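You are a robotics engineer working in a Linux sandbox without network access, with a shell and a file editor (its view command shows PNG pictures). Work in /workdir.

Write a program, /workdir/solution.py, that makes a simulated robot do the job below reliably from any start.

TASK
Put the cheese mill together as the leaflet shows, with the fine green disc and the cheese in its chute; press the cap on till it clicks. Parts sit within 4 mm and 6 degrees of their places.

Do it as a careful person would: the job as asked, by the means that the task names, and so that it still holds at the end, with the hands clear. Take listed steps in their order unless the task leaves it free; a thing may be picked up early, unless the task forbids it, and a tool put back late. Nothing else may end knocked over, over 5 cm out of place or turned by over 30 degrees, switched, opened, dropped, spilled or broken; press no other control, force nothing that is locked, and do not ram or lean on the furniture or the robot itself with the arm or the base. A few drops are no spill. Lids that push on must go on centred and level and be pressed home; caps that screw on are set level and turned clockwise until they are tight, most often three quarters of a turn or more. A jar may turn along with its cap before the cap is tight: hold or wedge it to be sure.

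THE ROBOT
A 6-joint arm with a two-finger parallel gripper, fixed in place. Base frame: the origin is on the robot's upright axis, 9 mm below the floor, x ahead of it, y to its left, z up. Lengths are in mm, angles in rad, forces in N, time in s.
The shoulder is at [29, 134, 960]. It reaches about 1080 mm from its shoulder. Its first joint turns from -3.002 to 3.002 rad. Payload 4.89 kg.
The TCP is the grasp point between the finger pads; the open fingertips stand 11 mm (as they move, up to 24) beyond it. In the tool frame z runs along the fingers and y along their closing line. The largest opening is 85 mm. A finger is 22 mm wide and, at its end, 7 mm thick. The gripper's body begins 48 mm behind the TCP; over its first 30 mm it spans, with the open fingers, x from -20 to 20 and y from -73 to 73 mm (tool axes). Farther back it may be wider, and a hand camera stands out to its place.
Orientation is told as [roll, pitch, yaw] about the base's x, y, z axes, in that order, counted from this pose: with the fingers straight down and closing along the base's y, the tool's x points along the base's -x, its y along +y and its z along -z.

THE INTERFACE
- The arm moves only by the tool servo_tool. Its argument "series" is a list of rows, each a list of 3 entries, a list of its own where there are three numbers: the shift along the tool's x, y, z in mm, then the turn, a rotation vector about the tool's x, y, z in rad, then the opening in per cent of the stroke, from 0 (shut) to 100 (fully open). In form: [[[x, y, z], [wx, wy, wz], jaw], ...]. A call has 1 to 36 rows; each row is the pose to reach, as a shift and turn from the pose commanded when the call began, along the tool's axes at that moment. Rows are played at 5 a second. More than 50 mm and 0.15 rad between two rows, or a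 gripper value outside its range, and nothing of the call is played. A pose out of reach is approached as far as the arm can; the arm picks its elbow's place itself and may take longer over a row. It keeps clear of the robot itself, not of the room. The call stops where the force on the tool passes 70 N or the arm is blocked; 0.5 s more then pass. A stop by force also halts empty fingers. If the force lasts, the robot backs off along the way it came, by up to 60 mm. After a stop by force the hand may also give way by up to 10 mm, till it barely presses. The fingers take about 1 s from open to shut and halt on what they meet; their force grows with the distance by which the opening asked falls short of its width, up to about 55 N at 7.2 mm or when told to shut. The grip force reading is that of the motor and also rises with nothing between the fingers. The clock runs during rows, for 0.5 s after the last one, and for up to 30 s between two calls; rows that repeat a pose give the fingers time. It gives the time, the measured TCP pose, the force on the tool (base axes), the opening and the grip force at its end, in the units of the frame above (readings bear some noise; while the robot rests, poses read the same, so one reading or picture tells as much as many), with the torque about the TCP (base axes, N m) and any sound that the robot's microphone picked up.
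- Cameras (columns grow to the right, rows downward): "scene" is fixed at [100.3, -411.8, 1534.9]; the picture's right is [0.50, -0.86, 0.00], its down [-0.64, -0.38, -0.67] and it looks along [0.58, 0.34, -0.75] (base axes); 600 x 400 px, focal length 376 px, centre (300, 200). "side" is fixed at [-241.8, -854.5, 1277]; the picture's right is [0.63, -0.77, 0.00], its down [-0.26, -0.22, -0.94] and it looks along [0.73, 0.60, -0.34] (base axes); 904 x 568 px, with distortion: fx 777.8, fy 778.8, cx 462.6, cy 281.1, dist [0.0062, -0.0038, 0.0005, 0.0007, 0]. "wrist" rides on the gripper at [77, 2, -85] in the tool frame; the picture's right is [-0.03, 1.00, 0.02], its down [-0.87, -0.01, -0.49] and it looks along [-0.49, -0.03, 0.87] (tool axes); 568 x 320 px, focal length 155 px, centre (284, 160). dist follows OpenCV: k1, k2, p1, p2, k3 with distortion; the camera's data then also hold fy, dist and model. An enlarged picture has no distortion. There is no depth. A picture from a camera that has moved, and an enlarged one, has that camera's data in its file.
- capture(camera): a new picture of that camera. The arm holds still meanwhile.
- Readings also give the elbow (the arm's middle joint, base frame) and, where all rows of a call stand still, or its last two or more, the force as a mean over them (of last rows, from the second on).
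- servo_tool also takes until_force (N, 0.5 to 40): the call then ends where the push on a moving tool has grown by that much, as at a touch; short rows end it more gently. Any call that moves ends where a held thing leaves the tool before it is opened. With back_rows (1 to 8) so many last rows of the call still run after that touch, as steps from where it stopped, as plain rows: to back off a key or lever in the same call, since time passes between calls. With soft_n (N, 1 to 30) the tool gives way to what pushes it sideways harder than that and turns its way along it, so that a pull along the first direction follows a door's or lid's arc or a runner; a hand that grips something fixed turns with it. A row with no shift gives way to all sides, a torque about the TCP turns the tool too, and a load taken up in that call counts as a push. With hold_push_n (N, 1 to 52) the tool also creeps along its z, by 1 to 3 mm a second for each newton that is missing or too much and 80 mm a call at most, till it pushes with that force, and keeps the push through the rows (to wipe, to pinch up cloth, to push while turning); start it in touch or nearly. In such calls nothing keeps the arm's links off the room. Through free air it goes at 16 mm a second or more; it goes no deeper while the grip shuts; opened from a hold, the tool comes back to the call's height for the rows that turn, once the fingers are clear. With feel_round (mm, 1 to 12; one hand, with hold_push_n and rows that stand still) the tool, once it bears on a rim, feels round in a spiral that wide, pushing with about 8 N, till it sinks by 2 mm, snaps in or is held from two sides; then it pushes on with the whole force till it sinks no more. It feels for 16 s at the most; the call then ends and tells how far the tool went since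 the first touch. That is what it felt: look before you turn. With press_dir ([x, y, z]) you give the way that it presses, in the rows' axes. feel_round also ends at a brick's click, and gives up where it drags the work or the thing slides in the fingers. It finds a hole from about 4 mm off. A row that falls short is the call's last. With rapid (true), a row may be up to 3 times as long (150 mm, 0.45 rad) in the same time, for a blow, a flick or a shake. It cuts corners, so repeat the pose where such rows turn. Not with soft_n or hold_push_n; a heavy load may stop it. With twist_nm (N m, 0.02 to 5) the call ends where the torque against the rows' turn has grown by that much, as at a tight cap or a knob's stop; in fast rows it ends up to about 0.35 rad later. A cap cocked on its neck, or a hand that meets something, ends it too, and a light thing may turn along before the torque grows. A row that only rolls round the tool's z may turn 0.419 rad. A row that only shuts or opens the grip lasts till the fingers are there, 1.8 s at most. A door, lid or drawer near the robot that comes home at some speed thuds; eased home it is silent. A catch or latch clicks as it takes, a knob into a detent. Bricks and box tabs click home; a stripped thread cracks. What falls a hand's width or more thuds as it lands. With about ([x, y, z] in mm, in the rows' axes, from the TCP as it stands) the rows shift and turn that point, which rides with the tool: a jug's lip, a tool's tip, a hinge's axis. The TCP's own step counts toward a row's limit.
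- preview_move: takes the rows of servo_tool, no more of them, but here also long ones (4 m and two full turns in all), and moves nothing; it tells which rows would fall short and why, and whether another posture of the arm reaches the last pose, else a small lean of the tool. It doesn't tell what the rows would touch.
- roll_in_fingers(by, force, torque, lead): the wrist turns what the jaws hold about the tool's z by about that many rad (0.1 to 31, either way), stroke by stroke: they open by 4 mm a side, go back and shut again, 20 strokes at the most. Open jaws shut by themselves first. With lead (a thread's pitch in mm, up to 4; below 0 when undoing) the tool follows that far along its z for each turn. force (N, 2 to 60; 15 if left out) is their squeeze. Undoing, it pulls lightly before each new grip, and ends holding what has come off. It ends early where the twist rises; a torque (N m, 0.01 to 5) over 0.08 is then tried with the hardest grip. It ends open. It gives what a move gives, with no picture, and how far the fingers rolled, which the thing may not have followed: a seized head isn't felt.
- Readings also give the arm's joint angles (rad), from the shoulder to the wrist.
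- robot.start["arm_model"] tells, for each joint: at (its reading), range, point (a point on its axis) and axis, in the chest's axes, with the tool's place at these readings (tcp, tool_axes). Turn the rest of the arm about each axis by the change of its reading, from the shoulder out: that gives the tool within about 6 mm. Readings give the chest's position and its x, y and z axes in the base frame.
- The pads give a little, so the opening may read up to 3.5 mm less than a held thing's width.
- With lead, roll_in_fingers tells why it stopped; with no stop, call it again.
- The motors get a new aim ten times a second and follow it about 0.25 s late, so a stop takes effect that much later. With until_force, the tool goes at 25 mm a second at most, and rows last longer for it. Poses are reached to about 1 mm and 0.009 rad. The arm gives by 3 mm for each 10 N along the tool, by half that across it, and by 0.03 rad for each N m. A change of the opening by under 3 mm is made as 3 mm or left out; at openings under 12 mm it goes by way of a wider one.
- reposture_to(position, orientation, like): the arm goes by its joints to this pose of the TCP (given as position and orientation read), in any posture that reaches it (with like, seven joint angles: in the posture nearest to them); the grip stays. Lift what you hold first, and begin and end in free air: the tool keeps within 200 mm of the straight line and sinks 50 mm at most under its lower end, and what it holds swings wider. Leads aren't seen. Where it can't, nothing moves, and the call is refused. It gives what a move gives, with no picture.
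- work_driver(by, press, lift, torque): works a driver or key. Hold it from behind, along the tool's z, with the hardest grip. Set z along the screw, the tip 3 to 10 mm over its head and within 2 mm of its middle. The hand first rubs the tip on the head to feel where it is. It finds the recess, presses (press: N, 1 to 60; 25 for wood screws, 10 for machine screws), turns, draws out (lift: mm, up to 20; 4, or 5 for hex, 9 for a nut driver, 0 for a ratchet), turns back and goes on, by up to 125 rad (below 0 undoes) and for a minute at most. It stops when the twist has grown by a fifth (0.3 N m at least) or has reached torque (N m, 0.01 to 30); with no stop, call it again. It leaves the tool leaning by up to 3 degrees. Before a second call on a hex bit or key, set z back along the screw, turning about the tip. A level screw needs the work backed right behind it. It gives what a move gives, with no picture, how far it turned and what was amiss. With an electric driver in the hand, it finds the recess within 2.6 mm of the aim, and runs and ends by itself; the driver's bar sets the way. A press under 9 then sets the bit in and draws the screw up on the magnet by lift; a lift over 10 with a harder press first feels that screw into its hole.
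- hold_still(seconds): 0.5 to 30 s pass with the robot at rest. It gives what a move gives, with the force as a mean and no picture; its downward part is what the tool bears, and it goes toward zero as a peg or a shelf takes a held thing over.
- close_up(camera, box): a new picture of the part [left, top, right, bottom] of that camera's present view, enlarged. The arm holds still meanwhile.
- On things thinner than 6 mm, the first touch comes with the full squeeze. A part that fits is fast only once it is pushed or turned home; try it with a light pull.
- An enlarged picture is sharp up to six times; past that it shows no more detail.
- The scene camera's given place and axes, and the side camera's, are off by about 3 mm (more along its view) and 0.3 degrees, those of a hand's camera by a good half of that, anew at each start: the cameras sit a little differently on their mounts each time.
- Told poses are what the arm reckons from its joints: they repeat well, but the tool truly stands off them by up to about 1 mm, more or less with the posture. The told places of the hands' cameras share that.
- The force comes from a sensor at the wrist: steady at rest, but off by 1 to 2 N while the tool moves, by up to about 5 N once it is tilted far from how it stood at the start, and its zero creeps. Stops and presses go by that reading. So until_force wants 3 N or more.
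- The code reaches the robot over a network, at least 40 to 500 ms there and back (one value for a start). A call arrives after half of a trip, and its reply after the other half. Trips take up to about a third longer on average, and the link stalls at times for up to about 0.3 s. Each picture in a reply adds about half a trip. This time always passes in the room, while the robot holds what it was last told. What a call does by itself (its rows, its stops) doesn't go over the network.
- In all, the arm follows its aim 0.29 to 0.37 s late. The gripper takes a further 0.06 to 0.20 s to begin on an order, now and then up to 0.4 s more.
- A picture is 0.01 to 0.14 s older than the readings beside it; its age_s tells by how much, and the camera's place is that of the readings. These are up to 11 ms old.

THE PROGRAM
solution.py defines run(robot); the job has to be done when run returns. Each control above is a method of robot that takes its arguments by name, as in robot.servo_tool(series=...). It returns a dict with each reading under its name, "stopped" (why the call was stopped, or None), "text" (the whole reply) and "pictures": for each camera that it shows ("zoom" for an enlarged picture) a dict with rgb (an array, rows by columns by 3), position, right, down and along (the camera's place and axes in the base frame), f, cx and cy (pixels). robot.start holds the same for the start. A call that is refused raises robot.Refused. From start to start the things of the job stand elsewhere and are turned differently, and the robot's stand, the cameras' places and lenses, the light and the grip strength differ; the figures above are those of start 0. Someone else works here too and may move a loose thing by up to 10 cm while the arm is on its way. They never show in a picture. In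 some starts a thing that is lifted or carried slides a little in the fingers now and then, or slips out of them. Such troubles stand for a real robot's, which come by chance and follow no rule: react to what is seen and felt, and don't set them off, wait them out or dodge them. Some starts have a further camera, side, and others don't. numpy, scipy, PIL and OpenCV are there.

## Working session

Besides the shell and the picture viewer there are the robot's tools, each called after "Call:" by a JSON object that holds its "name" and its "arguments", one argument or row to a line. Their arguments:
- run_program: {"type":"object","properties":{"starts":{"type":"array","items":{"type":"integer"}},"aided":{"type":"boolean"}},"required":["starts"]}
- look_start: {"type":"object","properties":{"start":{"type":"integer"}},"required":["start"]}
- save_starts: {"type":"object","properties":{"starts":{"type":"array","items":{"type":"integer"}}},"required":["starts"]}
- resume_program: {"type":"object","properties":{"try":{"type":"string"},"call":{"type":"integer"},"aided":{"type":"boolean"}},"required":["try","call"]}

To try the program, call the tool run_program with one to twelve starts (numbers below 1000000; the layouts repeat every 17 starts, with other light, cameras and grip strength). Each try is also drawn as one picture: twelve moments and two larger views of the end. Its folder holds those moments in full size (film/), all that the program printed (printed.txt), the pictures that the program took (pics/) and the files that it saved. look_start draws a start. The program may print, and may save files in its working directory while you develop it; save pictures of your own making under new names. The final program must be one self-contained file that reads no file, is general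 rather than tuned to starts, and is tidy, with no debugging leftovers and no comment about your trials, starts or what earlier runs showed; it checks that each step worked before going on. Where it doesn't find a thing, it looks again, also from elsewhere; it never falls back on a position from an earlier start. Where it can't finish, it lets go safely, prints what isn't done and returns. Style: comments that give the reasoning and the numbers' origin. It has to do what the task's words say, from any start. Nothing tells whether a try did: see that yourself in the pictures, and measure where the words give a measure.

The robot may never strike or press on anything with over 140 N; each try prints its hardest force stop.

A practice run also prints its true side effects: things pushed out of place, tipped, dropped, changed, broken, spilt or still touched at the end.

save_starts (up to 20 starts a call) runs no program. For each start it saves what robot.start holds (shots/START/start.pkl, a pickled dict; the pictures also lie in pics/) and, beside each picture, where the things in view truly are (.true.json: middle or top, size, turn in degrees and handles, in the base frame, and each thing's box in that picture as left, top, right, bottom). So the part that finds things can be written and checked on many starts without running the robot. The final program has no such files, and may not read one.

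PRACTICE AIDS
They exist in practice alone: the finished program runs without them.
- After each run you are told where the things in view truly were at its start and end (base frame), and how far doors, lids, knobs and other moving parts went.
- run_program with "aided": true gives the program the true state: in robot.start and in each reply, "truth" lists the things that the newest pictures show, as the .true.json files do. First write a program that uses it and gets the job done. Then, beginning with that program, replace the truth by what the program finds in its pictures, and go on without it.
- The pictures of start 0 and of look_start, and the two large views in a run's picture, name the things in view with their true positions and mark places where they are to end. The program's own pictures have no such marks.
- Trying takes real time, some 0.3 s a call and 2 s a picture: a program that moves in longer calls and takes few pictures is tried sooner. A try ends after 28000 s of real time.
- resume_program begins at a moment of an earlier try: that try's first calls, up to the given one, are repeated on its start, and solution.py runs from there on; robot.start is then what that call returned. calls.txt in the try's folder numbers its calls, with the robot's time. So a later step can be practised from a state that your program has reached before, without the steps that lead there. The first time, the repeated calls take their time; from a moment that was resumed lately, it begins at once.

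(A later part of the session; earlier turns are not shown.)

```bash
cd /workdir && cat src/55_room.py src/60_scout.py
```

```text
# ----------------------------------------------------------------------------------------------
# What is known of the table, and where that leaves room for the hand
# ----------------------------------------------------------------------------------------------

WALL_GAP = 8        # a wall can stand right at the table's edge, which is charted to about 5 mm
MAX_LEAN = 1.1      # beyond this, the hand's body comes lower than its fingertips


class Room:
    def __init__(self, arm):
        self.arm, self.parts = arm, kit()
        self.base, self.rack = self.parts[0], Part("rack", RACK, 1, None)
        self.spare = Part("coarse disc", DISC, ANY, Mark("red", 0, 10, (0, 0, 12)))
        self.table = 740.0      # a usual table's height, only to frame the first look at the base
        self.plan = self.outside = self.unknown_tops = self.inside = None
        self.bare = False
        self.bumps = []         # poses in which the tool met something unforeseen

    def named(self, name):
        return next(part for part in self.parts if part.name == name)

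    def things(self, *but):
        return [thing for thing in [self.rack, self.spare, *self.parts]
                if thing.at is not None and thing not in but]

    def screens(self, *but):
        return [(thing.shape, thing.at) for thing in self.things(*but)]

    def points(self, *but):
        return np.vstack([np.zeros((0, 3)), *(thing.points for thing in self.things(*but))])

    def heights(self, margin, *but):
        """A plan of the highest known top within a margin of each cell."""
        points, tops = self.points(*but), np.full(self.bare.shape, self.table)
        np.maximum.at(tops, self.plan.cells(points), points[:, 2])
        return cv2.dilate(tops, round_kernel(margin / CELL))

    def chart(self, overview):
        """Note how far each place lies outside the open table, and how far inside the walls' bounds."""
        self.plan, self.bare = overview.plan, self.bare | overview.bare(self.base.at)
        # Gaps as small as the loose parts, under 150 mm, count as open table.
        far = distance_to(self.bare | (self.heights(10) > self.table)) > 75
        self.outside = distance_to(distance_to(far) > 75)
        # Outside it, something may rise as steeply and as high as the leaflet.
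        self.unknown_tops = self.table + np.minimum(1.5 * self.outside, 270)
        # Walls are straight, so none cuts the hull round the table and the robot's own place. Tall things
        # put spikes on the table's outline, which go when it is shrunk by 40 mm and grown again.
        inner = np.argwhere(distance_to(~ndimage.binary_fill_holes(self.bare)) > 40)
        stand = [(360 * heading(angle)[:2] - self.plan.corner) / CELL for angle in range(7)]
        corners = cv2.convexHull(np.int32(np.vstack([inner, stand]))[:, ::-1].copy())
        hull = cv2.fillConvexPoly(np.zeros(far.shape), corners, 1) > 0
        self.inside = 40 - distance_to(hull)

    def seat(self, part):
        """Where a part belongs, centred on its guide as that truly sits."""
        guide, seat = self.named(part.guide), self.base.at @ part.seat
        height = min(part.seat[2, 3] + part.entry - guide.seat[2, 3], guide.shape.points[:, 2].max())
        mouth = apply(guide.at, (*(part.seat - guide.seat)[:2, 3], height))
        return upright((*mouth[:2], seat[2, 3]), yaw_of(guide.at if guide.name == "lid" else seat))

    def seated(self, part, at):
        """Whether a pose is within the task's 4 mm and 6 degrees of the part's seat."""
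        if not self.named(part.guide).fitted:
            return False
        miss, middle = inv(self.seat(part)) @ part.handiest(at), part.shape.middle
        turned = length(turn_of(miss)) if len(part.turns) == 1 else tilt_of(miss)
        return length(apply(miss, middle) - middle) < 4 and turned < np.radians(6)

    def rests(self, part, at):
        """Whether a part at a pose touches something without being in it."""
        points, rack = apply(at, part.shape.points), self.rack
        # The rack's shape has no holes, so it is left out for a rod that stands in it.
        racked = (part.shape in (LEG, SPINDLE) and tilt_of(at) < 0.2 and rack.at is not None
                  and RACK.distance(apply(inv(rack.at), points)).min() < -3)
        but = (part, rack) if racked else (part,)
        gap = min(points[:, 2].min() - self.table,
                  part.shape.distance(apply(inv(at), self.points(*but))).min(),
                  *(shape.distance(apply(inv(other), points)).min() for shape, other in self.screens(*but)))
        return -3 < gap < (9 if racked else 3) or self.seated(part, at)

    def leeway(self, tool, opening):
        """How far the hand and the wrist keep from where a wall may be, up to 40 mm."""
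        joints = np.array(self.arm.wrist(tool))[:, None] + [55 * heading(angle) for angle in range(7)]
        points = np.vstack([apply(tool, hand_hull(opening).points), *joints])
        return self.inside[self.plan.cells(points)].min()

    def cost(self, tool, opening, points):
        """How awkward a pose of the tool is among points; infinite where it won't go."""
        arm, hull, lean = self.arm, hand_hull(opening), tilt_of(tool @ DOWN)
        around = (tool, shift(z=80) @ tool, tool @ shift(z=-60))
        if lean > MAX_LEAN or not all(arm.reaches(at, self.table + 20) for at in around):
            return np.inf
        own, local = apply(tool, hull.points), apply(inv(tool), points)
        local = local[length(local[:, :2]) < 112]
        gaps = np.array([solid.distance(apply(into, local)).min(initial=12)
                         for solid, into in zip(hull.solids, hull.into)])
        if gaps[0] < 0.3 or gaps[1:].min() < 3 or own[:, 2].min() < self.table + 0.8:
            return np.inf
        twist = wrap(facing(tool) - arm.azimuth(tool[:3, 3]))
        cost = np.sum((12 - gaps) ** 2) / 40 + 10 * lean ** 2 + 0.3 * twist ** 2
        if not self.plan:
            return cost
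        for miss in (inv(bump) @ tool for bump in self.bumps):
            cost += 15 * np.exp(-(length(miss[:3, 3]) / 80) ** 2 - (length(turn_of(miss)) / 0.5) ** 2)
        leeway = min(self.leeway(at, opening) for at in around[::2])
        risk = (self.unknown_tops[self.plan.cells(own)] - own[:, 2]).max(initial=0)
        return cost + (min(leeway - 28, 0) / 10) ** 2 + (risk / 12) ** 2 if leeway >= WALL_GAP else np.inf

    def obstacles(self, part, at):
        """The points that the hand must clear round a part; the spindle runs between fingers on a hub."""
        spindle = self.named("spindle")
        between = spindle.fitted and part.shape is not LID and apart(at, spindle.at) < 4
        return self.points(part, spindle if between else None)

    def choose(self, part, start, targets):
        """The easiest way to take a part from a pose to one of the targets: (grip, pose, target) or None."""
        ends = [(np.array([at @ turn for at in poses for turn in part.turns]), self.obstacles(part, poses[0]))
                for poses in ([start], targets)]

        def leaning(poses, grip):
            leans = np.arccos(np.clip(-poses[:, 2] @ grip.tool[:, 2], -1, 1))
            return np.where(leans > MAX_LEAN, np.inf, 10 * leans ** 2)

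        # The cost of leaning is quick to tell and bounds the whole from below.
        bounds = [grip.cost + sum(leaning(poses, grip).min() for poses, _ in ends) for grip in part.grips]
        least, choice = 60, None
        for index in np.argsort(bounds):
            grip = part.grips[index]
            if bounds[index] >= least:
                break
            if not grip.clears(part.shape):
                continue
            total, chosen = grip.cost, []
            for poses, points in ends:
                costs = [self.cost(at @ grip.tool, grip.opening, points) if total + bound < least else np.inf
                         for at, bound in zip(poses, leaning(poses, grip))]
                total += min(costs)
                chosen.append(poses[np.argmin(costs)])
            if total < least:
                least, choice = total, (grip, *chosen)
        return choice

    def set_downs(self, part, rest, near):
        """Poses in which a part rests on the bare table: on a roomy spot at an easy reach, near a point."""
        room = distance_to(~self.bare | (self.heights(5, part) > self.table))
        tall = self.heights(130, part) > self.table + 60
        places = self.plan.places(self.table)
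        out = length(places[..., :2] - self.arm.pivot[:2])
        merit = (np.minimum(room, part.shape.radius + 50) - 25 * tall - 0.06 * length(places - near)
                 - np.maximum(abs(out - 600) - 150, 0))
        spot = places[np.unravel_index(merit.argmax(), merit.shape)]
        foot = shift(*-apply(rest, part.shape.middle)[:2], -apply(rest, part.shape.points)[:, 2].min())
        return [upright(spot, yaw) @ foot @ rest for yaw in np.arange(8) * np.pi / 4]

    def route(self, goal, opening, held=None, hold=None):
        """Poses from the tool's to a goal that keep off the walls and pass 15 mm over all that is known.

        Any loose part may have been moved into the way, so none of the route is lower than they are.
        A held part goes no higher than it has to, to keep its fall short if it slips.
        """
        own, tool = hand_hull(opening).points, self.arm.tool
        if held:
            own = np.vstack([own, apply(hold, held.shape.points)])
        loose = [part.shape.points[:, 2].max() for part in self.parts if not part.fitted and part is not held]
        lowest = self.table + max([18] + [top for top in loose if top < 50])
        tops = np.maximum(self.heights(22, held), np.maximum(self.unknown_tops, lowest))
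        start = shift(z=goal[2, 3] - tool[2, 3]) @ tool
        for detour in (0, 0.3, 0.6, 1):
            # Near a wall, the hand first draws in towards the mill and turns there.
            ends = [shift(*detour * (self.base.at - at)[:2, 3]) @ at for at in (start, goal) if detour]
            corners = [start, *ends, goal]
            path = [start] + [at for a, b in zip(corners, corners[1:])
                              for at in self.arm.between(a, b, 18 if held else 35)]
            leeways = [self.leeway(at, opening) for at in path]
            if min(leeways) >= min(2 * WALL_GAP, leeways[0] - CELL, leeways[-1] - CELL):
                break
        lifts = [15 + (tops[self.plan.cells(points)] - points[:, 2]).max()
                 for points in (apply(at, own) for at in path)]
        if held:
            lifts = ndimage.grey_closing(ndimage.maximum_filter(lifts, 3), 5)
        else:
            lifts = np.maximum(max(lifts), np.linspace(tool[2, 3] - goal[2, 3], 0, len(path)))
        return [shift(z=lift) @ at for lift, at in zip(lifts, path)] + [goal]

    def follow(self, route, opening, step):
        """Go along a route, feeling the way where a wall may be near; false if something stopped the tool."""
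        for near, poses in itertools.groupby(route, lambda at: self.leeway(at, opening) < 3 * WALL_GAP):
            if not self.arm.move(*poses, steps=step, **({"until_force": 8} if near else {})):
                if not self.arm.let_slip():
                    self.back_off()
                return False
        return True

    def back_off(self):
        """Note where the hand has met something, and ease off it: up, and in towards the mill."""
        self.bumps.append(self.arm.tool)
        inward = heading(bearing((self.base.at - self.arm.tool)[:3, 3]))
        self.arm.move(shift(*20 * inward + 30 * UP) @ self.arm.tool, steps=5, until_force=15)


# ----------------------------------------------------------------------------------------------
# Finding the parts
# ----------------------------------------------------------------------------------------------

# Shares of a shape's edges that a fit finds. A true one has 0.7 to 0.95; where the part is gone, about
# 0.2 are left; a search through clutter comes up to 0.6.
STILL_THERE, FOUND = 0.5, 0.65
WIDE = (8, 6, 4, 2, 1.2, 0.8)       # a fit's widths in pixels for a rough first guess
STANDING = (3, 3, 0.5, 0.004, 0.004, 0.06)      # a fit's slack for a part that stands on a known level
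FREE = (4, 4, 4, 0.1, 0.1, 0.1)
CUBE = grid(*[np.linspace(-1, 1, 7)] * 3).reshape(-1, 3)


class Setback(Exception):
    """A step has not worked, but may on another try."""


class GiveUp(Exception):
    """The job can't be finished."""


class Scout:
    """Moves the hand's camera about and notes in the room what it finds."""

    def __init__(self, robot, arm, eyes, room):
        self.robot, self.arm, self.eyes, self.room = robot, arm, eyes, room
        self.centre = self.latest = None

    def go(self, goal):
        """Take the empty hand somewhere, its fingers out of the camera's way."""
        arm, room = self.arm, self.room
        arm.jaw = 70
        if room.plan:
            arrived = room.follow(room.route(goal, arm.jaw), arm.jaw, 35)
        else:
            arrived = arm.move(shift(z=max(room.table + 330 - arm.tool[2, 3], 0)) @ arm.tool, goal)
        if not arrived:
            raise Setback("the hand was stopped on its way")

    def look(self, points, margin, distance, side=0.0, lean=0.0):
        """A picture of points from the easiest pose that has about this yaw off the arm's, and this lean."""
        middle = (points.min(0) + points.max(0)) / 2
        yaw, known = self.arm.azimuth(middle) + side, self.room.points()
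        options = grid((0, -0.4, 0.4, -0.9, 0.9), (0, 70), (0, 0.2, 0.45), (0, -0.4, 0.4)).reshape(-1, 4)
        prices = options ** 2 @ (10, 0.0005, 0, 8)
        least, best = np.inf, None
        for price, (turn, farther, tilt, squint) in zip(np.sort(prices), options[np.argsort(prices)]):
            if price < least:
                tool = self.eyes.view(middle, yaw + turn, distance + farther, lean + tilt, squint)
                cost = price + self.room.cost(shift(z=-20) @ tool, STROKE, known)
                if cost < least:
                    least, best = cost, tool
        if best is None:
            return []
        self.go(best)
        return [self.eyes.snap(points, margin)]

    def overview(self, centre):
        """Four wide pictures whose strips of 1250 x 550 mm cross over a centre."""
        arm, pictures = self.arm, []
        for side, lean in ((-1.18, 0.2), (-0.39, 0), (0.39, 0), (1.18, 0.2)):
            yaw = arm.azimuth(centre) + side
            views = [self.eyes.view(centre, yaw, 570, tilt) for tilt in (lean, 0.3, 0.45)]
            view = next((view for view in views if arm.reaches(view, self.room.table)), views[-1])
            self.go(view)
            arm.move(view)      # a second, short move ends nearer to the pose, so that overviews compare well
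            # The fingers fill the lower part of the whole picture.
            pictures.append(self.eyes.zoom(np.tile(self.eyes.whole.size, 2) * (0.2, 0, 0.8, 0.6)))
        return Overview(pictures, self.room.plan or Plan(centre))

    def overviews(self):
        """The latest overview, then new ones from either side of it."""
        yield self.latest
        for aside in (150, -150):
            yield self.overview(self.centre + aside * heading(self.arm.azimuth(self.centre) + np.pi / 2))

    def fit(self, part, guess, pictures, slack):
        """The best fit near a guess; the three ways round of the keyed parts look nearly alike."""
        ways = (0, THIRD, -THIRD) if part.shape in (BASE, HOUSING, LID) and not part.fitted else (0,)
        frame = shift(*apply(guess, part.shape.middle))
        fits = [Fit(part.shape, guess @ spin(way), pictures, slack, frame, self.room.screens(part), widths=WIDE)
                for way in ways]
        return max(fits, key=lambda fit: fit.score)

    @staticmethod
    def believable(part, fit, pictures):
        """Whether a fit rests on enough edges, and has the right colour where edges don't tell enough."""
        if fit.score < FOUND or fit.count < 45:
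            return False
        hub = apply(fit.at, [8 * heading(angle) + 18 * UP for angle in range(6)])
        red, green, _ = np.median([picture.colours(picture.project(hub)[0]) for picture in pictures], (0, 1, 2))
        if part.shape.black:
            # A mere outline fits more easily by chance.
            return fit.score > 0.72 and red < np.percentile([picture.rgb[..., 0] for picture in pictures], 75)
        return part.shape is not DISC or (green > red) == (part.name == "green disc")

    def standing(self, part, guess, pivot, pictures, span, slack=STANDING):
        """The fit of a part that stands within span of a guess, turned any way about a pivot."""
        search = Search(part.shape, pivot, pictures, self.room.screens(part), self.room.table - 10 * slack[2])
        return self.fit(part, search.level(guess, pivot, span, 2.5, part.yaws(3))[0], pictures, slack)

    def marks(self, part, overview, foot=0.0):
        """Where an overview shows a part's mark on the open table, ranked by colour and outline."""
        room, mark = self.room, part.mark
        allowed = (room.outside < 30) & (room.heights(5, part) <= room.table)
        search = Search(part.shape, self.centre, overview.pictures, room.screens(part), room.table)
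        rated = [(min(colour, 0.4) + search.level(shift(*at - mark.at), at, 16, 4, part.yaws(8))[1], at)
                 for at, colour in overview.marks(mark, room.table + foot + mark.at[2], allowed)]
        return [at for _, at in sorted(rated, key=lambda item: -item[0])[:4]]

    def find_standing(self, part, overview, foot=0.0, slack=STANDING):
        """Look at a part's marks from 430 mm, which keeps the hand over the leaflets; true if it is found."""
        for place in self.marks(part, overview, foot):
            reach = length((part.shape.points - part.mark.at)[:, :2]).max()
            pictures = self.look(np.array([place, place - UP * part.mark.at]), reach + 20, 430)
            if pictures:
                fit = self.standing(part, shift(*place - part.mark.at), place, pictures, 20, slack)
                if self.believable(part, fit, pictures):
                    part.at = fit.at
                    return True
        return False

    def find_base(self):
        """Find the base about where the scene camera looks, and with it the table's height."""
        base, scene = self.room.base, Picture(self.robot.start["pictures"]["scene"])
        for aside, higher in ((0, 0), (-0.3, 30), (0.3, -30)):
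            centre = scene.on_level(scene.centre * (1, 1 + aside), self.room.table + higher)
            overview = self.overview(centre)
            near = length(overview.plan.places(centre[2]) - centre) < 300
            for place, _ in list(overview.marks(base.mark, centre[2] + base.mark.at[2], near))[:4]:
                pictures = self.look(place[None], 110, 450)
                if pictures:
                    fit = self.standing(base, shift(*place - base.mark.at), place, pictures, 15, (10, 10, 20, 0, 0, 0.1))
                    if self.believable(base, fit, pictures):
                        base.at, self.room.table = fit.at, fit.at[2, 3]
                        return pictures
        raise GiveUp("the mill's base was not found")

    def calibrate(self, pictures):
        """Refine the base and the camera's seat together; only leaning views tell their heights apart."""
        base = self.room.base
        for side, lean in ((-1.5, 0), (-1.5, 0.45), (0, 0.5), (0, 0), (0, -0.2), (1.5, 0), (1.5, 0.45), (1.5, -0.4)):
            yaw = self.arm.azimuth(base.middle) + side
            view = self.eyes.view(base.middle, yaw, 240, lean)
            if self.arm.reaches(view, self.room.table) and self.arm.move(view):
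                pictures.append(self.eyes.snap(base.points, 12))
        for _ in range(2):
            fit = Fit(BASE, base.at, pictures, (5, 5, 8, 0, 0, 0.05), mount_slack=[2, 2, 5, 0.004, 0.004, 0.004],
                      widths=(10, *WIDE))
            self.eyes.correction = self.eyes.correction @ fit.mount
            base.at = self.fit(base, fit.at, pictures, (1, 1, 1, 0, 0, 0.05)).at
        if fit.score < STILL_THERE:
            raise GiveUp("the mill's base could not be measured")
        base.fitted, self.room.table, self.centre = True, base.at[2, 3], base.at[:3, 3]

    def find_rack(self, overview):
        """The crank's red knob leads to the rack, and the rack's holes to the bare steel parts."""
        room, crank, rack = self.room, self.room.named("crank"), self.room.rack
        steel = [part for part in room.parts if part.shape in (LEG, SPINDLE) and not part.fitted]
        for thing in (rack, crank, *steel):
            thing.at = None
        if not self.find_standing(crank, overview, 22.7, (3, 3, 0.5, 0.05, 0.05, 0.06)):
            return
        peg = np.r_[crank.at[:2, 3], room.table]
        guess = self.standing(rack, shift(*peg) @ shift(-PEG), peg, self.look(peg[None], 240, 430), 3).at
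        for side in (0, -1.2, 1.2):
            pictures = self.look(apply(guess, [*RACK.points, *RACK.points + 80 * UP]), 10, 400, side, 0.2)
            fit = self.fit(rack, guess, pictures, STANDING)
            if fit.score < STILL_THERE:
                continue
            rack.at = fit.at
            for hole in (rack.at @ shift(x) for x in HOLES):
                missing = {part.shape: part for part in reversed(steel) if part.at is None}.values()
                if missing and all(part.at is None or apart(part.at, hole) > 10 for part in steel):
                    fits = {part: self.fit(part, hole @ shift(z=22 - part.entry), pictures, STANDING)
                            for part in missing}
                    part = max(fits, key=lambda part: fits[part].score)
                    part.at = fits[part].at if fits[part].score > FOUND else None
            if all(part.at is not None for part in steel):
                return

    def survey(self):
        """Find the base, then the other parts; what is missing is looked for from further places."""
        self.calibrate(self.find_base())
        room, self.latest = self.room, self.overview(self.centre)
        for overview in self.overviews():
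            room.chart(overview)
            if any(part.at is None for part in room.parts if not part.mark):
                self.find_rack(overview)
            # Large parts first: their details can pass for small ones.
            for part in sorted([*room.parts, room.spare], key=lambda part: -part.shape.radius):
                if part.at is None and part.mark and part.shape is not CRANK:
                    self.find_standing(part, overview)
            missing = [part.name for part in room.parts if part.at is None]
            if not missing:
                return
        raise GiveUp(f"these parts were not found: {', '.join(missing)}")

    def hunt(self, part, places, guesses, framed, margin):
        """Look from three sides for a part that lies anyhow with its core at one of the places.

        It gives the best fit and the pictures, which hold the framed points with a margin.
        """
        room = self.room
        pictures = sum((self.look(framed, margin, 330, side, 0.2) for side in (-1.9, 0, 1.9)), [])
        if pictures:
            search = Search(part.shape, places.mean(0), pictures, room.screens(part), room.table)
            tops = room.heights(part.shape.radius, part)
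            guesses = guesses + search.anyhow(places, [*part.rests, roll(np.pi)],
                                              lambda spots: tops[room.plan.cells(spots)])
        return max((self.fit(part, guess, pictures, FREE) for guess in guesses), key=Fit.merit), pictures

    def leads(self, part, lost, earlier):
        """Sets of places where a part may be that was last known at the pose lost, the likeliest first."""
        room, last = self.room, apply(lost, part.shape.core)
        around = CUBE * max(0.6 * part.shape.radius, 18)
        ceiling = (room.heights(30, part) + part.shape.radius) * (room.outside < 30)
        clusters = Changes(earlier, self.latest, room.screens(part), room.table).clusters(ceiling)
        clusters.sort(key=lambda places: (length((places - last)[:, :2]).min() + 100) / min(len(places), 200))
        # A part that was lost in the air has mostly bounced away.
        clusters.insert(0 if room.rests(part, lost) else 2, last + around)
        yield from clusters[:6]
        for overview in self.overviews() if part.mark else ():
            yield from (place + around for place in self.marks(part, overview)[:2])

    def find_again(self, part, lost, earlier):
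        """Follow the leads, with a closer look at each likely fit, till one is beyond doubt."""
        fits = []
        for places in self.leads(part, lost, earlier):
            fit, _ = self.hunt(part, places, [lost], places, 10 + part.shape.radius / 2)
            if fit.score > STILL_THERE:
                fit, pictures = self.hunt(part, apply(fit.at, part.shape.core) + 6 * CUBE, [fit.at],
                                          apply(fit.at, part.shape.points), 12)
                if self.believable(part, fit, pictures) and self.room.rests(part, fit.at):
                    fits.append(fit)
                    if fit.score > 0.75 and fit.count > 150:
                        break
        if fits:
            part.at = part.handiest(max(fits, key=Fit.merit).at)
        return bool(fits)

    def review(self):
        """Take a new overview, and look again for each loose thing whose place has changed in it."""
        earlier, self.latest = self.latest, self.overview(self.centre)
        changes = Changes(earlier, self.latest, self.room.screens(), self.room.table)
        for thing in self.room.things():
            changed, shown = changes.at(thing.points)
            if not thing.fitted and changed @ shown > 0.5 * shown.sum():
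                # Bare steel also changes with what it mirrors, so the old place is looked at first.
                if self.fit(thing, thing.at, self.look(thing.points, 15, 430), STANDING).score < FOUND:
                    self.find_again(thing, thing.at, earlier)
```

```bash
cd /workdir && cat src/70_job.py; cat dev/build.sh dev/hooks.py dev/drop.py
```

```text
# ----------------------------------------------------------------------------------------------
# The job
# ----------------------------------------------------------------------------------------------

# Where a part is tried next when it bears on a rim: rings about as far apart as the fits are loose.
PECKS = [np.zeros(3)] + [radius * heading(2.4 * k) for radius, count in ((0.9, 5), (1.8, 8)) for k in range(count)]


class Job:
    def __init__(self, robot):
        self.robot, self.arm = robot, Arm(robot)
        self.eyes, self.room = Eyes(robot, self.arm), Room(self.arm)
        self.scout = Scout(robot, self.arm, self.eyes, self.room)
        self.held = self.grip = self.hold = None    # the part in the fingers, and its pose in the tool's frame
        self.lost = self.before = None              # a lost part's last pose, and an overview from before

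    def lose(self, part, why):
        self.lost = self.arm.tool @ self.hold if self.held else part.at
        self.held, part.at, part.fitted = None, None, False
        raise Setback(f"the {part.name} {why}")

    def carry(self, *goals, **options):
        """Move with the held part, and make sure that it is still there."""
        done = self.arm.move(*goals, **options)
        self.check_held()
        return done

    def check_held(self):
        # The pads give by up to 3.5 mm; empty fingers go on to the opening asked.
        empty = self.arm.opening < max(self.grip.width - 3.5, self.arm.jaw + 0.15)
        if empty or self.arm.let_slip():
            self.robot.hold_still(seconds=3)
            self.arm.set_jaw(self.grip.opening)
            lost = self.arm.tool @ self.hold
            self.withdraw()
            self.hold = inv(self.arm.tool) @ lost
            self.lose(self.held, "is not in the fingers")

    def withdraw(self):
        back = self.arm.tool @ shift(z=-30)
        self.arm.move(back, shift(z=30) @ back @ shift(z=-20), steps=(8, 20))

    def plan(self, part):
        """Choose grip and target: the seat if one grip can get there, else a better pose on the table."""
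        room = self.room
        seat = shift(z=part.drop) @ room.seat(part)
        choice = room.choose(part, part.at, [seat])
        if not choice and part.shape is CRANK:
            # A crank can't stand on the table: it goes on any way round and is then taken anew.
            choice = room.choose(part, part.at, [seat @ spin(k * np.pi / 2) for k in (1, 2, 3)])
        if choice:
            return (*choice, True)
        for rest in [*part.rests, pose(turn=turn_of(part.at))]:
            targets = room.set_downs(part, rest, part.middle)
            choice = room.choose(part, part.at, targets)
            if choice:
                useful = [at for at in targets if room.choose(part, part.handiest(at), [seat])]
                return (*(useful and room.choose(part, part.at, useful) or choice), False)
        raise GiveUp(f"the hand can't get at the {part.name} as it lies")

    def pick(self, part, grip):
        arm, room = self.arm, self.room
        tool = part.at @ grip.tool
        # The hand waits with its tips 12 mm short of the part, and higher than the cup is tall.
        back = max(36 - apply(inv(tool), part.points)[:, 2].min(), 24 + (room.table + 62 - tool[2, 3]) / -tool[2, 2])
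        self.scout.go(tool @ shift(z=-back))
        arm.jaw = grip.opening
        # It looks again half way down, for someone may have moved the part by then.
        for left in (min(back, 28), 0):
            fit = self.scout.fit(part, part.at, [self.eyes.snap(part.points, 10)], STANDING)
            if fit.score < STILL_THERE:
                self.withdraw()
                self.lose(part, "is not where it was")
            if length(turn_of(inv(part.at) @ fit.at)) > 1:
                part.at = fit.at
                self.withdraw()
                raise Setback(f"the {part.name} is turned otherwise than it seemed")
            part.at, tool = fit.at, fit.at @ grip.tool
            goal = tool @ shift(z=-left)
            arm.move(goal @ shift(z=-5), goal, steps=(4, 4 if left else 1.5), until_force=6)
            if length((arm.tool - goal)[:3, 3]) > 3:
                room.bumps.append(arm.tool)
                self.withdraw()
                self.lose(part, "could not be reached")
        if arm.reply["stopped"]:
            arm.move(shift(z=1) @ arm.tool)
        else:
            arm.settle(tool, (0, 0, 15))
        self.held, self.grip, self.hold = part, grip, inv(arm.tool) @ part.at
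        self.shut(part, grip)
        self.check_held()
        if not self.carry(shift(z=35) @ arm.tool, steps=[5], until_force=12):
            self.let_go()
            self.lose(part, "is caught on something")

    def shut(self, part, grip):
        """Grip fully, but the cheese with under 7 N: the force grows by 7.6 N for each mm asked."""
        if part.shape is not CHEESE:
            self.arm.set_jaw(0)
            return
        asked = grip.width - 0.7
        for _ in range(4):
            self.arm.set_jaw(asked)
            if self.arm.reply["finger_force"] > 3:
                return
            # The fingers make no change under 3 mm, so they open before they shut further.
            self.arm.set_jaw(asked + 4)
            asked -= 0.4
        self.arm.set_jaw(asked)

    def let_go(self):
        arm = self.arm
        if arm.force[2] > 4:
            arm.move(shift(z=0.3 * (arm.force[2] - 2)) @ arm.tool)      # the arm gives 0.3 mm per N
        self.held.at = arm.tool @ self.hold
        self.held = None
        arm.set_jaw(self.grip.opening)
        self.withdraw()

    def measure_hold(self):
        """See how the part sits in the fingers. Between the pads it can slide and swing."""
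        part = self.held
        picture = self.eyes.snap(apply(self.arm.tool @ self.hold, part.shape.points), 10)
        at, pads = picture.tool @ self.hold, picture.tool @ shift(z=14)
        firm = Fit(part.shape, at, [picture], (0.6, 0.6, 0.2, 0.01, 0.01, 0.02), pads)
        guesses = np.array([pads @ pose((x, 0, z), (0, swing, 0)) @ inv(pads) @ at for x, z, swing in
                            grid(ticks(-8, 8, 1), ticks(-6, 14, 1), ticks(-0.3, 0.3, 0.025)).reshape(-1, 3)])
        guess = guesses[Search(part.shape, pads[:3, 3], [picture], [], 0).rate(guesses, 0.7).argmax()]
        slid = max((Fit(part.shape, start, [picture], (3, 0.6, 3, 0.015, 0.08, 0.05), pads, widths=WIDE)
                    for start in (at, guess)), key=lambda fit: fit.score)
        # One picture tells little about the distance, so a slide is believed only if it fits clearly better.
        fit = slid if slid.score > firm.score + 0.05 else firm
        self.hold = inv(picture.tool) @ fit.at
        return fit.score > STILL_THERE

    def measure_mill(self):
        """See where the parts fitted so far stand now, from the very pose in which the next goes on."""
        room = self.room
        fitted = [part for part in room.parts if part.fitted]
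        mill = joined([(part.shape, inv(room.base.at) @ part.at) for part in fitted if part.guide != "lid"])
        for span in (0, 120):
            picture = self.eyes.snap(apply(room.base.at, mill.points), 5 + span)
            # What sits in the chute has too much play to go by.
            screens = [(part.shape, part.at) for part in fitted if part.guide == "lid"]
            screens.append((self.held.shape, picture.tool @ self.hold))
            guess = room.base.at
            if span:
                search = Search(mill, guess[:3, 3], [picture], screens, room.table)
                guess = search.level(guess, guess[:3, 3], span, 3, ticks(-0.5, 0.5, 0.05))[0]
            fit = Fit(mill, guess, [picture], (3, 3, 0.2, 0, 0, 0.03), screens=screens, widths=WIDE[1:])
            if fit.score > STILL_THERE:
                moved = fit.at @ inv(room.base.at)
                for part in fitted:
                    part.at = moved @ part.at
                return True
        return False

    def travel(self, target):
        route = self.room.route(target @ inv(self.hold), self.grip.width, self.held, self.hold)
        arrived = self.room.follow(route, self.grip.width, 22)
        self.check_held()
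        if not arrived:
            raise Setback(f"the {self.held.name} met something on its way")

    def insert(self, part, turn):
        """Lower the held part onto its seat; false if it bears on something above that."""
        arm, room = self.arm, self.room

        def over(height, aside=np.zeros(3)):
            return shift(*aside + height * UP) @ room.seat(part) @ turn

        def height():
            return (arm.tool @ self.hold)[2, 3] - room.seat(part)[2, 3]

        def sink():
            # A stop comes 0.3 s late, so it goes at 5 mm/s where it is likely to touch.
            now, end = height(), part.drop or -3
            legs = [(z, step) for z, step in ((part.entry - 5, 1), (end + 16, 3), (end, 1)) if end <= z < now]
            legs = [leg for leg in legs if leg[0] <= legs[0][0]]
            self.carry(*[shift(z=z - now) @ arm.tool for z, _ in legs], steps=[step for _, step in legs], until_force=5)
            return height() < part.drop + (5 if part.shape is CAP else 2)

        for _ in range(4):
            if length((arm.tool @ self.hold - over(part.entry + 15))[:3, 3]) > 8:
                self.travel(over(part.entry + 15))
            if not (self.measure_hold() and self.measure_mill()):
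                return False
            if apart(arm.tool @ self.hold, over(0)) < 8:
                break
        self.carry(over(part.entry + 12) @ inv(self.hold))
        start = part.entry + 3
        for aside in PECKS:
            self.carry(over(start, aside) @ inv(self.hold), steps=[5])
            arm.settle(over(start, aside) @ inv(self.hold), self.hold[:3, 3])
            if sink():
                return True
            if part.shape in (LEG, SPINDLE):
                # These have only 0.4 mm of play, less than the arm's steps; their holes don't give way.
                arm.play([np.eye(4)] * 2, hold_push_n=8, feel_round=3, press_dir=(-arm.tool[2, :3]).tolist())
                self.check_held()
                if height() < 2 or sink():
                    return True
                break
            start = height() + 3
            self.carry(shift(z=3) @ arm.tool)
        self.carry(shift(z=part.entry + 15 - height()) @ arm.tool, steps=[4], until_force=15)
        return False

    def set_down(self, target):
        self.travel(shift(z=20) @ target)
        self.measure_hold()
        self.carry(*[shift(z=z) @ target @ inv(self.hold) for z in (18, 6, -5)], steps=(4, 4, 1), until_force=4)
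        self.let_go()

    def put_aside(self):
        """Put the held part on the table, turned as nearly as it can rest to how it is held."""
        at = self.arm.tool @ self.hold
        rest = max((rest @ turn for rest in self.held.rests for turn in self.held.turns), key=lambda rest: rest[2, :3] @ at[2, :3])
        points = self.room.points(self.held)
        self.set_down(min(self.room.set_downs(self.held, rest, at[:3, 3]),
                          key=lambda target: min(self.room.cost(target @ inv(self.hold), self.grip.opening, points), 99)
                          + length(turn_of(inv(at) @ target))))

    def press_cap(self, cap):
        """Press the cap with the shut fingertips till it clicks; push fits take up to 49 N."""
        arm, room = self.arm, self.room
        top = apply(cap.at, (0, 0, 17)) + tip_length(0) * UP
        points = room.points(cap, room.named("spindle"))
        tool = min((upright(top, yaw) @ DOWN for yaw in np.arange(12) * np.pi / 6), key=lambda t: room.cost(t, 0, points))
        self.scout.go(shift(z=40) @ tool)
        arm.set_jaw(0)
        arm.move(shift(z=5) @ tool, steps=[4], until_force=6)
        arm.settle(shift(z=5) @ tool, (0, 0, tip_length(0)))
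        arm.move(shift(z=-15) @ arm.tool, steps=[1], until_force=5)
        for force in (20, 35, 52):
            arm.play([np.eye(4)] * 10, hold_push_n=force)
            if arm.clicked:     # a loose cap has already clicked when it was set on
                break
        self.withdraw()
        self.check_seat(cap)
        if not arm.clicked:
            raise Setback("no click was heard from the cap")

    def check_seat(self, part):
        """Look whether a part sits on its seat: from two sides, but steeply enough to see down the chute."""
        seat = self.room.seat(part)
        points = np.vstack([part.points, apply(seat, part.shape.points)])
        pictures = sum((self.scout.look(points, 15, 270, side, 0.2) for side in (-1.3, 1.3)), [])
        part.fitted = True
        fit = self.scout.fit(part, seat, pictures, (2, 2, 2, 0.03, 0.03, 0.06))
        if fit.score < STILL_THERE or not self.room.seated(part, fit.at):
            self.lose(part, "does not sit on its seat")
        part.at = fit.at

    def place(self, part):
        """Take a part to its seat; one that lies awkwardly is only put down in a better pose."""
        grip, part.at, target, seating = self.plan(part)
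        turn = spin(yaw_of(inv(self.room.seat(part)) @ target))
        self.pick(part, grip)
        self.measure_hold()
        self.arm.clicked = False
        if not seating:
            self.set_down(target)
            self.lose(part, "was put down to be taken anew")
        if not self.insert(part, turn):
            self.put_aside()
            self.lose(part, "would not go on")
        self.let_go()
        self.check_seat(part)

    def fit(self, part):
        """One try at a step of the leaflet, from whatever state the last try has left."""
        if self.held:
            self.put_aside()
        self.scout.review()
        if part.at is None:
            if not self.scout.find_again(part, self.lost, self.before):
                raise GiveUp(f"the {part.name} was not found again")
            part.fitted = self.room.seated(part, part.at)
        self.before = self.scout.latest
        if not part.fitted:
            self.place(part)
        if part.shape is CAP:
            self.press_cap(part)

    def assemble(self):
        persist(self.scout.survey)
        for part in self.room.parts[1:]:
            persist(self.fit, part)

    def stand_clear(self):
        """Put down what is held, on the table or else straight below, and lift the hand."""
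        arm = self.arm
        with contextlib.suppress(Setback):
            if self.held:
                self.put_aside()
        if self.held:
            arm.move(shift(z=self.room.table - arm.tool[2, 3]) @ arm.tool, steps=2, until_force=4)
            self.let_go()
        arm.move(shift(z=max(self.room.table + 400 - arm.tool[2, 3], 0)) @ arm.tool, until_force=10)


def persist(step, *arguments):
    """Try a step till it works; turning a fallen part over can take four of the tries."""
    for _ in range(10):
        try:
            return step(*arguments)
        except Setback as setback:
            print(f"Setback: {setback}.")
    raise GiveUp("a step has failed ten times")


def run(robot):
    job = Job(robot)
    try:
        job.assemble()
        print("The cheese mill is put together, and its cap has clicked.")
    except (GiveUp, robot.Refused) as reason:
        missing = ", ".join(part.name for part in job.room.parts if not part.fitted) or "nothing"
        print(f"Not finished: {reason}. Not fitted: {missing}. Cap clicked: {'yes' if job.arm.clicked else 'no'}.")
    with contextlib.suppress(robot.Refused):
        job.stand_clear()
#!/bin/bash
cd /workdir; cat src/*.py "$@" > solution.py; python3 -m py_compile solution.py
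import pickle, time, traceback, sys
from PIL import Image
np.set_printoptions(suppress=True, linewidth=250, precision=1)
NAMES={'base':'cheese mill base','leg':'mill leg','cup':'catch cup','housing':'mill housing','spindle':'mill spindle','green disc':'fine shredding disc','lid':'mill lid','cheese':'cheese cube','pusher':'cheese pusher','crank':'mill crank','cap':'spindle cap','rack':'parts block','coarse disc':'coarse shredding disc'}
LOG=open('log.txt','w'); G={'n':0,'t':0,'calls':0}
def log(*a):
    LOG.write('%4d #%d '%(G['t'],G['calls'])+' '.join(' '.join(str(x) for x in a).split())+'\n'); LOG.flush()
_print=print
def print(*a): log('PRINT',*a); _print(*a)
def six(m): return '%s %s'%(m[:3,3],np.degrees(turn_of(m)).round(1))
def desc(part,at): return 'mid %s tilt %.0f yaw %.0f'%(apply(at,part.shape.middle),np.degrees(tilt_of(at)),np.degrees(yaw_of(at)))
def show(tag,p,items,screens=()):
    im=np.clip(p.rgb,0,255).astype(np.uint8).copy()
    for sh,at in items:
        for u in np.rint(p.outline(sh,at,screens)[1]).astype(int): im[u[1]:u[1]+2,u[0]:u[0]+2]=(0,255,0)
    G['n']+=1; Image.fromarray(im).save('v%03d_%s.jpg'%(G['n'],tag.replace(' ','')),quality=90); return 'v%03d'%G['n']
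def hook(cls,name):
    old=getattr(cls,name)
    def deco(f): setattr(cls,name,lambda self,*a,**k: f(lambda: old(self,*a,**k),self,*a,**k))
    return deco
@hook(Arm,'play')
def _(go,self,rows,**k):
    go(); r=self.reply; G['t']=r['time']
    heard=[l for l in r['text'].split('\n') if l.startswith('heard')]
    if r['stopped'] or heard or 'hold_push_n' in k:
        j=G.get('job'); rel=six(inv(j.room.seat(j.held))@self.tool@j.hold) if j and j.held else self.tool[:3,3]
        log('  stop',[f.name for f in traceback.extract_stack() if f.name not in('_','<lambda>','move','carry','play')][-1],k.get('hold_push_n',''),rel,self.force,self.opening,(r['stopped'] or '')[11:55],*heard)
@hook(Scout,'fit')
def _(go,self,part,guess,pictures,slack):
    f=go(); who=[x.name for x in traceback.extract_stack() if x.name not in('_','<lambda>')][-1]
    if who in('<genexpr>','hunt'): G['fits'].append(f); return f
    v=show(part.name+'_'+who,pictures[0],[(part.shape,f.at)],self.room.screens(part)) if pictures else 'nopic'
    log('  fit',who,part.name,'%.2f'%f.score,f.count,desc(part,f.at) if who in('standing','find_among','find_rack') else six(inv(guess)@f.at),v); return f
@hook(Job,'measure_hold')
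def _(go,self):
    h=self.hold; r=go(); log('  hold',r,six(shift(z=-14)@self.hold@inv(h)@shift(z=14)),self.arm.opening,self.arm.reply['finger_force'],G['scores'][-3:],show(self.held.name+'_hold',G['pic'],[(self.held.shape,G['pic'].tool@self.hold)])); return r
@hook(Job,'measure_mill')
def _(go,self):
    h=self.room.base.at; r=go(); log('  mill',r,six(inv(h)@self.room.base.at),G['scores'][-1]); return r
@hook(Fit,'__init__')
def _(go,self,*a,**k): go(); G.setdefault('scores',[]).append(round(float(self.score),2))
@hook(Eyes,'zoom')
def _(go,self,box): G['pic']=go(); return G['pic']
@hook(Job,'plan')
def _(go,self,part):
    t=time.process_time(); r=go(); g,a,b,s=r
    log('PLAN',part.name,'seat' if s else 'TABLE',desc(part,a),'grip',g.tool[:3,3],'w',g.width,'lean %.0f %.0f'%tuple(np.degrees(tilt_of(x@g.tool@DOWN)) for x in(a,b)),'cost %.1f %.1f'%(g.cost,self.room.cost(a@g.tool,g.opening,self.room.points(part))),'lee %.0f'%self.room.leeway(a@g.tool,g.opening),'cpu %.0f'%(time.process_time()-t)); return r
@hook(Job,'__init__')
def _(go,self,robot): go(); G['job']=self
@hook(Scout,'survey')
def _(go,self):
    try: go()
    finally:
        r=self.room; log('SURVEY',[p.name for p in r.parts if p.at is None],r.table,six(self.eyes.correction))
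        if r.plan:
            pickle.dump(dict(ov=G['first'],ats=[p.at for p in r.parts],rack=r.rack.at,spare=r.spare.at,table=r.table),open('survey.pkl','wb'))
            pl=list(self.latest.plans(r.table)); im=sum(c*s[...,None] for c,s in pl)/np.maximum(sum(s*1 for c,s in pl),1)[...,None]
            im[r.bare^ndimage.binary_erosion(r.bare)]=(0,255,0); im[(r.outside>0)&(r.outside<4)]=(255,0,255); im[abs(r.inside)<2]=(0,255,255); Image.fromarray(np.uint8(np.clip(im,0,255))[::-1,::-1]).save('chart.png')
def pack(p): return dict(rgb=np.uint8(p.rgb),f=p.f,centre=p.centre,camera=p.camera,tool=p.tool,rods=[(s.solids[0].z[1],s.solids[0].radius[0],at) for s,at in p.screens[1:]])
@hook(Room,'chart')
def _(go,self,ov):
    if 'first' not in G: G['first']=([pack(p) for p in ov.pictures],ov.plan.corner+PLAN_REACH)
    go()
def truth(self,part):
    out=[]
    for cam in('wrist','scene'):
        for t in self.robot.capture(camera=cam).get('truth',[]):
            if t['name']==NAMES[part.name] and not any(q.at is not None and q is not part and q.name==part.name and length(q.middle-t['centre'])<6 for q in self.room.parts): out.append(t)
    return out[:1]
@hook(Changes,'__init__')
def _(go,self,earlier,later,*a):
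    go(); G['ch']=self; G['ov']=([pack(p) for p in earlier.pictures],[pack(p) for p in later.pictures],later.plan.corner+PLAN_REACH)
@hook(Changes,'clusters')
def _(go,self,*a):
    r=go(); log('  changes',*['%d@%s'%(len(c),c.mean(0).round()) for c in r][:8]); return r
@hook(Search,'anyhow')
def _(go,self,places,*a):
    G.setdefault('hunts',[]).append((places,[pack(p) for p in self.pictures])); G['search']=self; t=time.process_time(); r=go(); G['cpu']=time.process_time()-t; return r
@hook(Scout,'hunt')
def _(go,self,part,places,*a):
    G['fits']=[]; r=go(); f,ps=r
    log('  hunt',places.mean(0).round(),len(places),'->','%.2f'%f.score,f.count,desc(part,f.at),'rests',self.room.rests(part,f.at),*(['rate %.2f'%G['search'].rate(f.at[None],.7)[0],'chg %.2f'%G['ch'].at(apply(f.at,part.shape.points))[0].mean(),len(ps),show(part.name+'_hunt',ps[len(ps)//2],[(part.shape,f.at)],self.room.screens(part))] if ps else []))
    return r
@hook(Scout,'find_again')
def _(go,self,part,*a):
    G['hunts']=[]; G['ov']=None; log('FIND',part.name)
    try: return go()
    finally:
        T=truth(self,part) if 'truth' in self.robot.start else []
        log('FOUND',part.name,desc(part,part.at) if part.at is not None else None,'TRUTH',[(t['centre'],t['tilt'],t['yaw']) for t in T])
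        G['n']+=1; pickle.dump(dict(index=(self.room.parts+[self.room.rack,self.room.spare]).index(part),ats=[p.at for p in self.room.parts],fitted=[p.fitted for p in self.room.parts],rack=self.room.rack.at,spare=self.room.spare.at,table=self.room.table,truth=T,hunts=G['hunts'],ov=G['ov'],lost=a[0]),open('case%03d.pkl'%G['n'],'wb'))
class Counting:
    def __init__(self,robot): self.r=robot; self.start=robot.start; self.Refused=robot.Refused
    def __getattr__(self,n):
        def f(**k): G['calls']+=1; return getattr(self.r,n)(**k)
        return f
_run=run
def run(robot):
    try: _run(Counting(robot))
    finally: log('END cpu %.0f'%time.process_time())

import os
RND=np.random.default_rng(int.from_bytes(os.urandom(4),'big'))
DROP={'leg':.2,'cup':.2,'housing':.4,'spindle':.2,'green disc':.2,'lid':.2,'cheese':.3,'pusher':.7,'crank':.8,'cap':.9}
@hook(Job,'travel')
def _(go,self,target):
    p=self.held
    if not hasattr(p,'tried'):
        p.tried=True
        if RND.random()<DROP[p.name]:
            route=self.room.route(target@inv(self.hold),self.grip.width,self.held,self.hold); k=RND.integers(1,len(route)+1)
            self.arm.move(*route[:k],steps=22)
            log('DROP',p.name,k,len(route),desc(p,self.arm.tool@self.hold))
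            self.arm.set_jaw(self.grip.opening); self.arm.reply['stopped']='left the tool'; self.check_held()
    return go()
```

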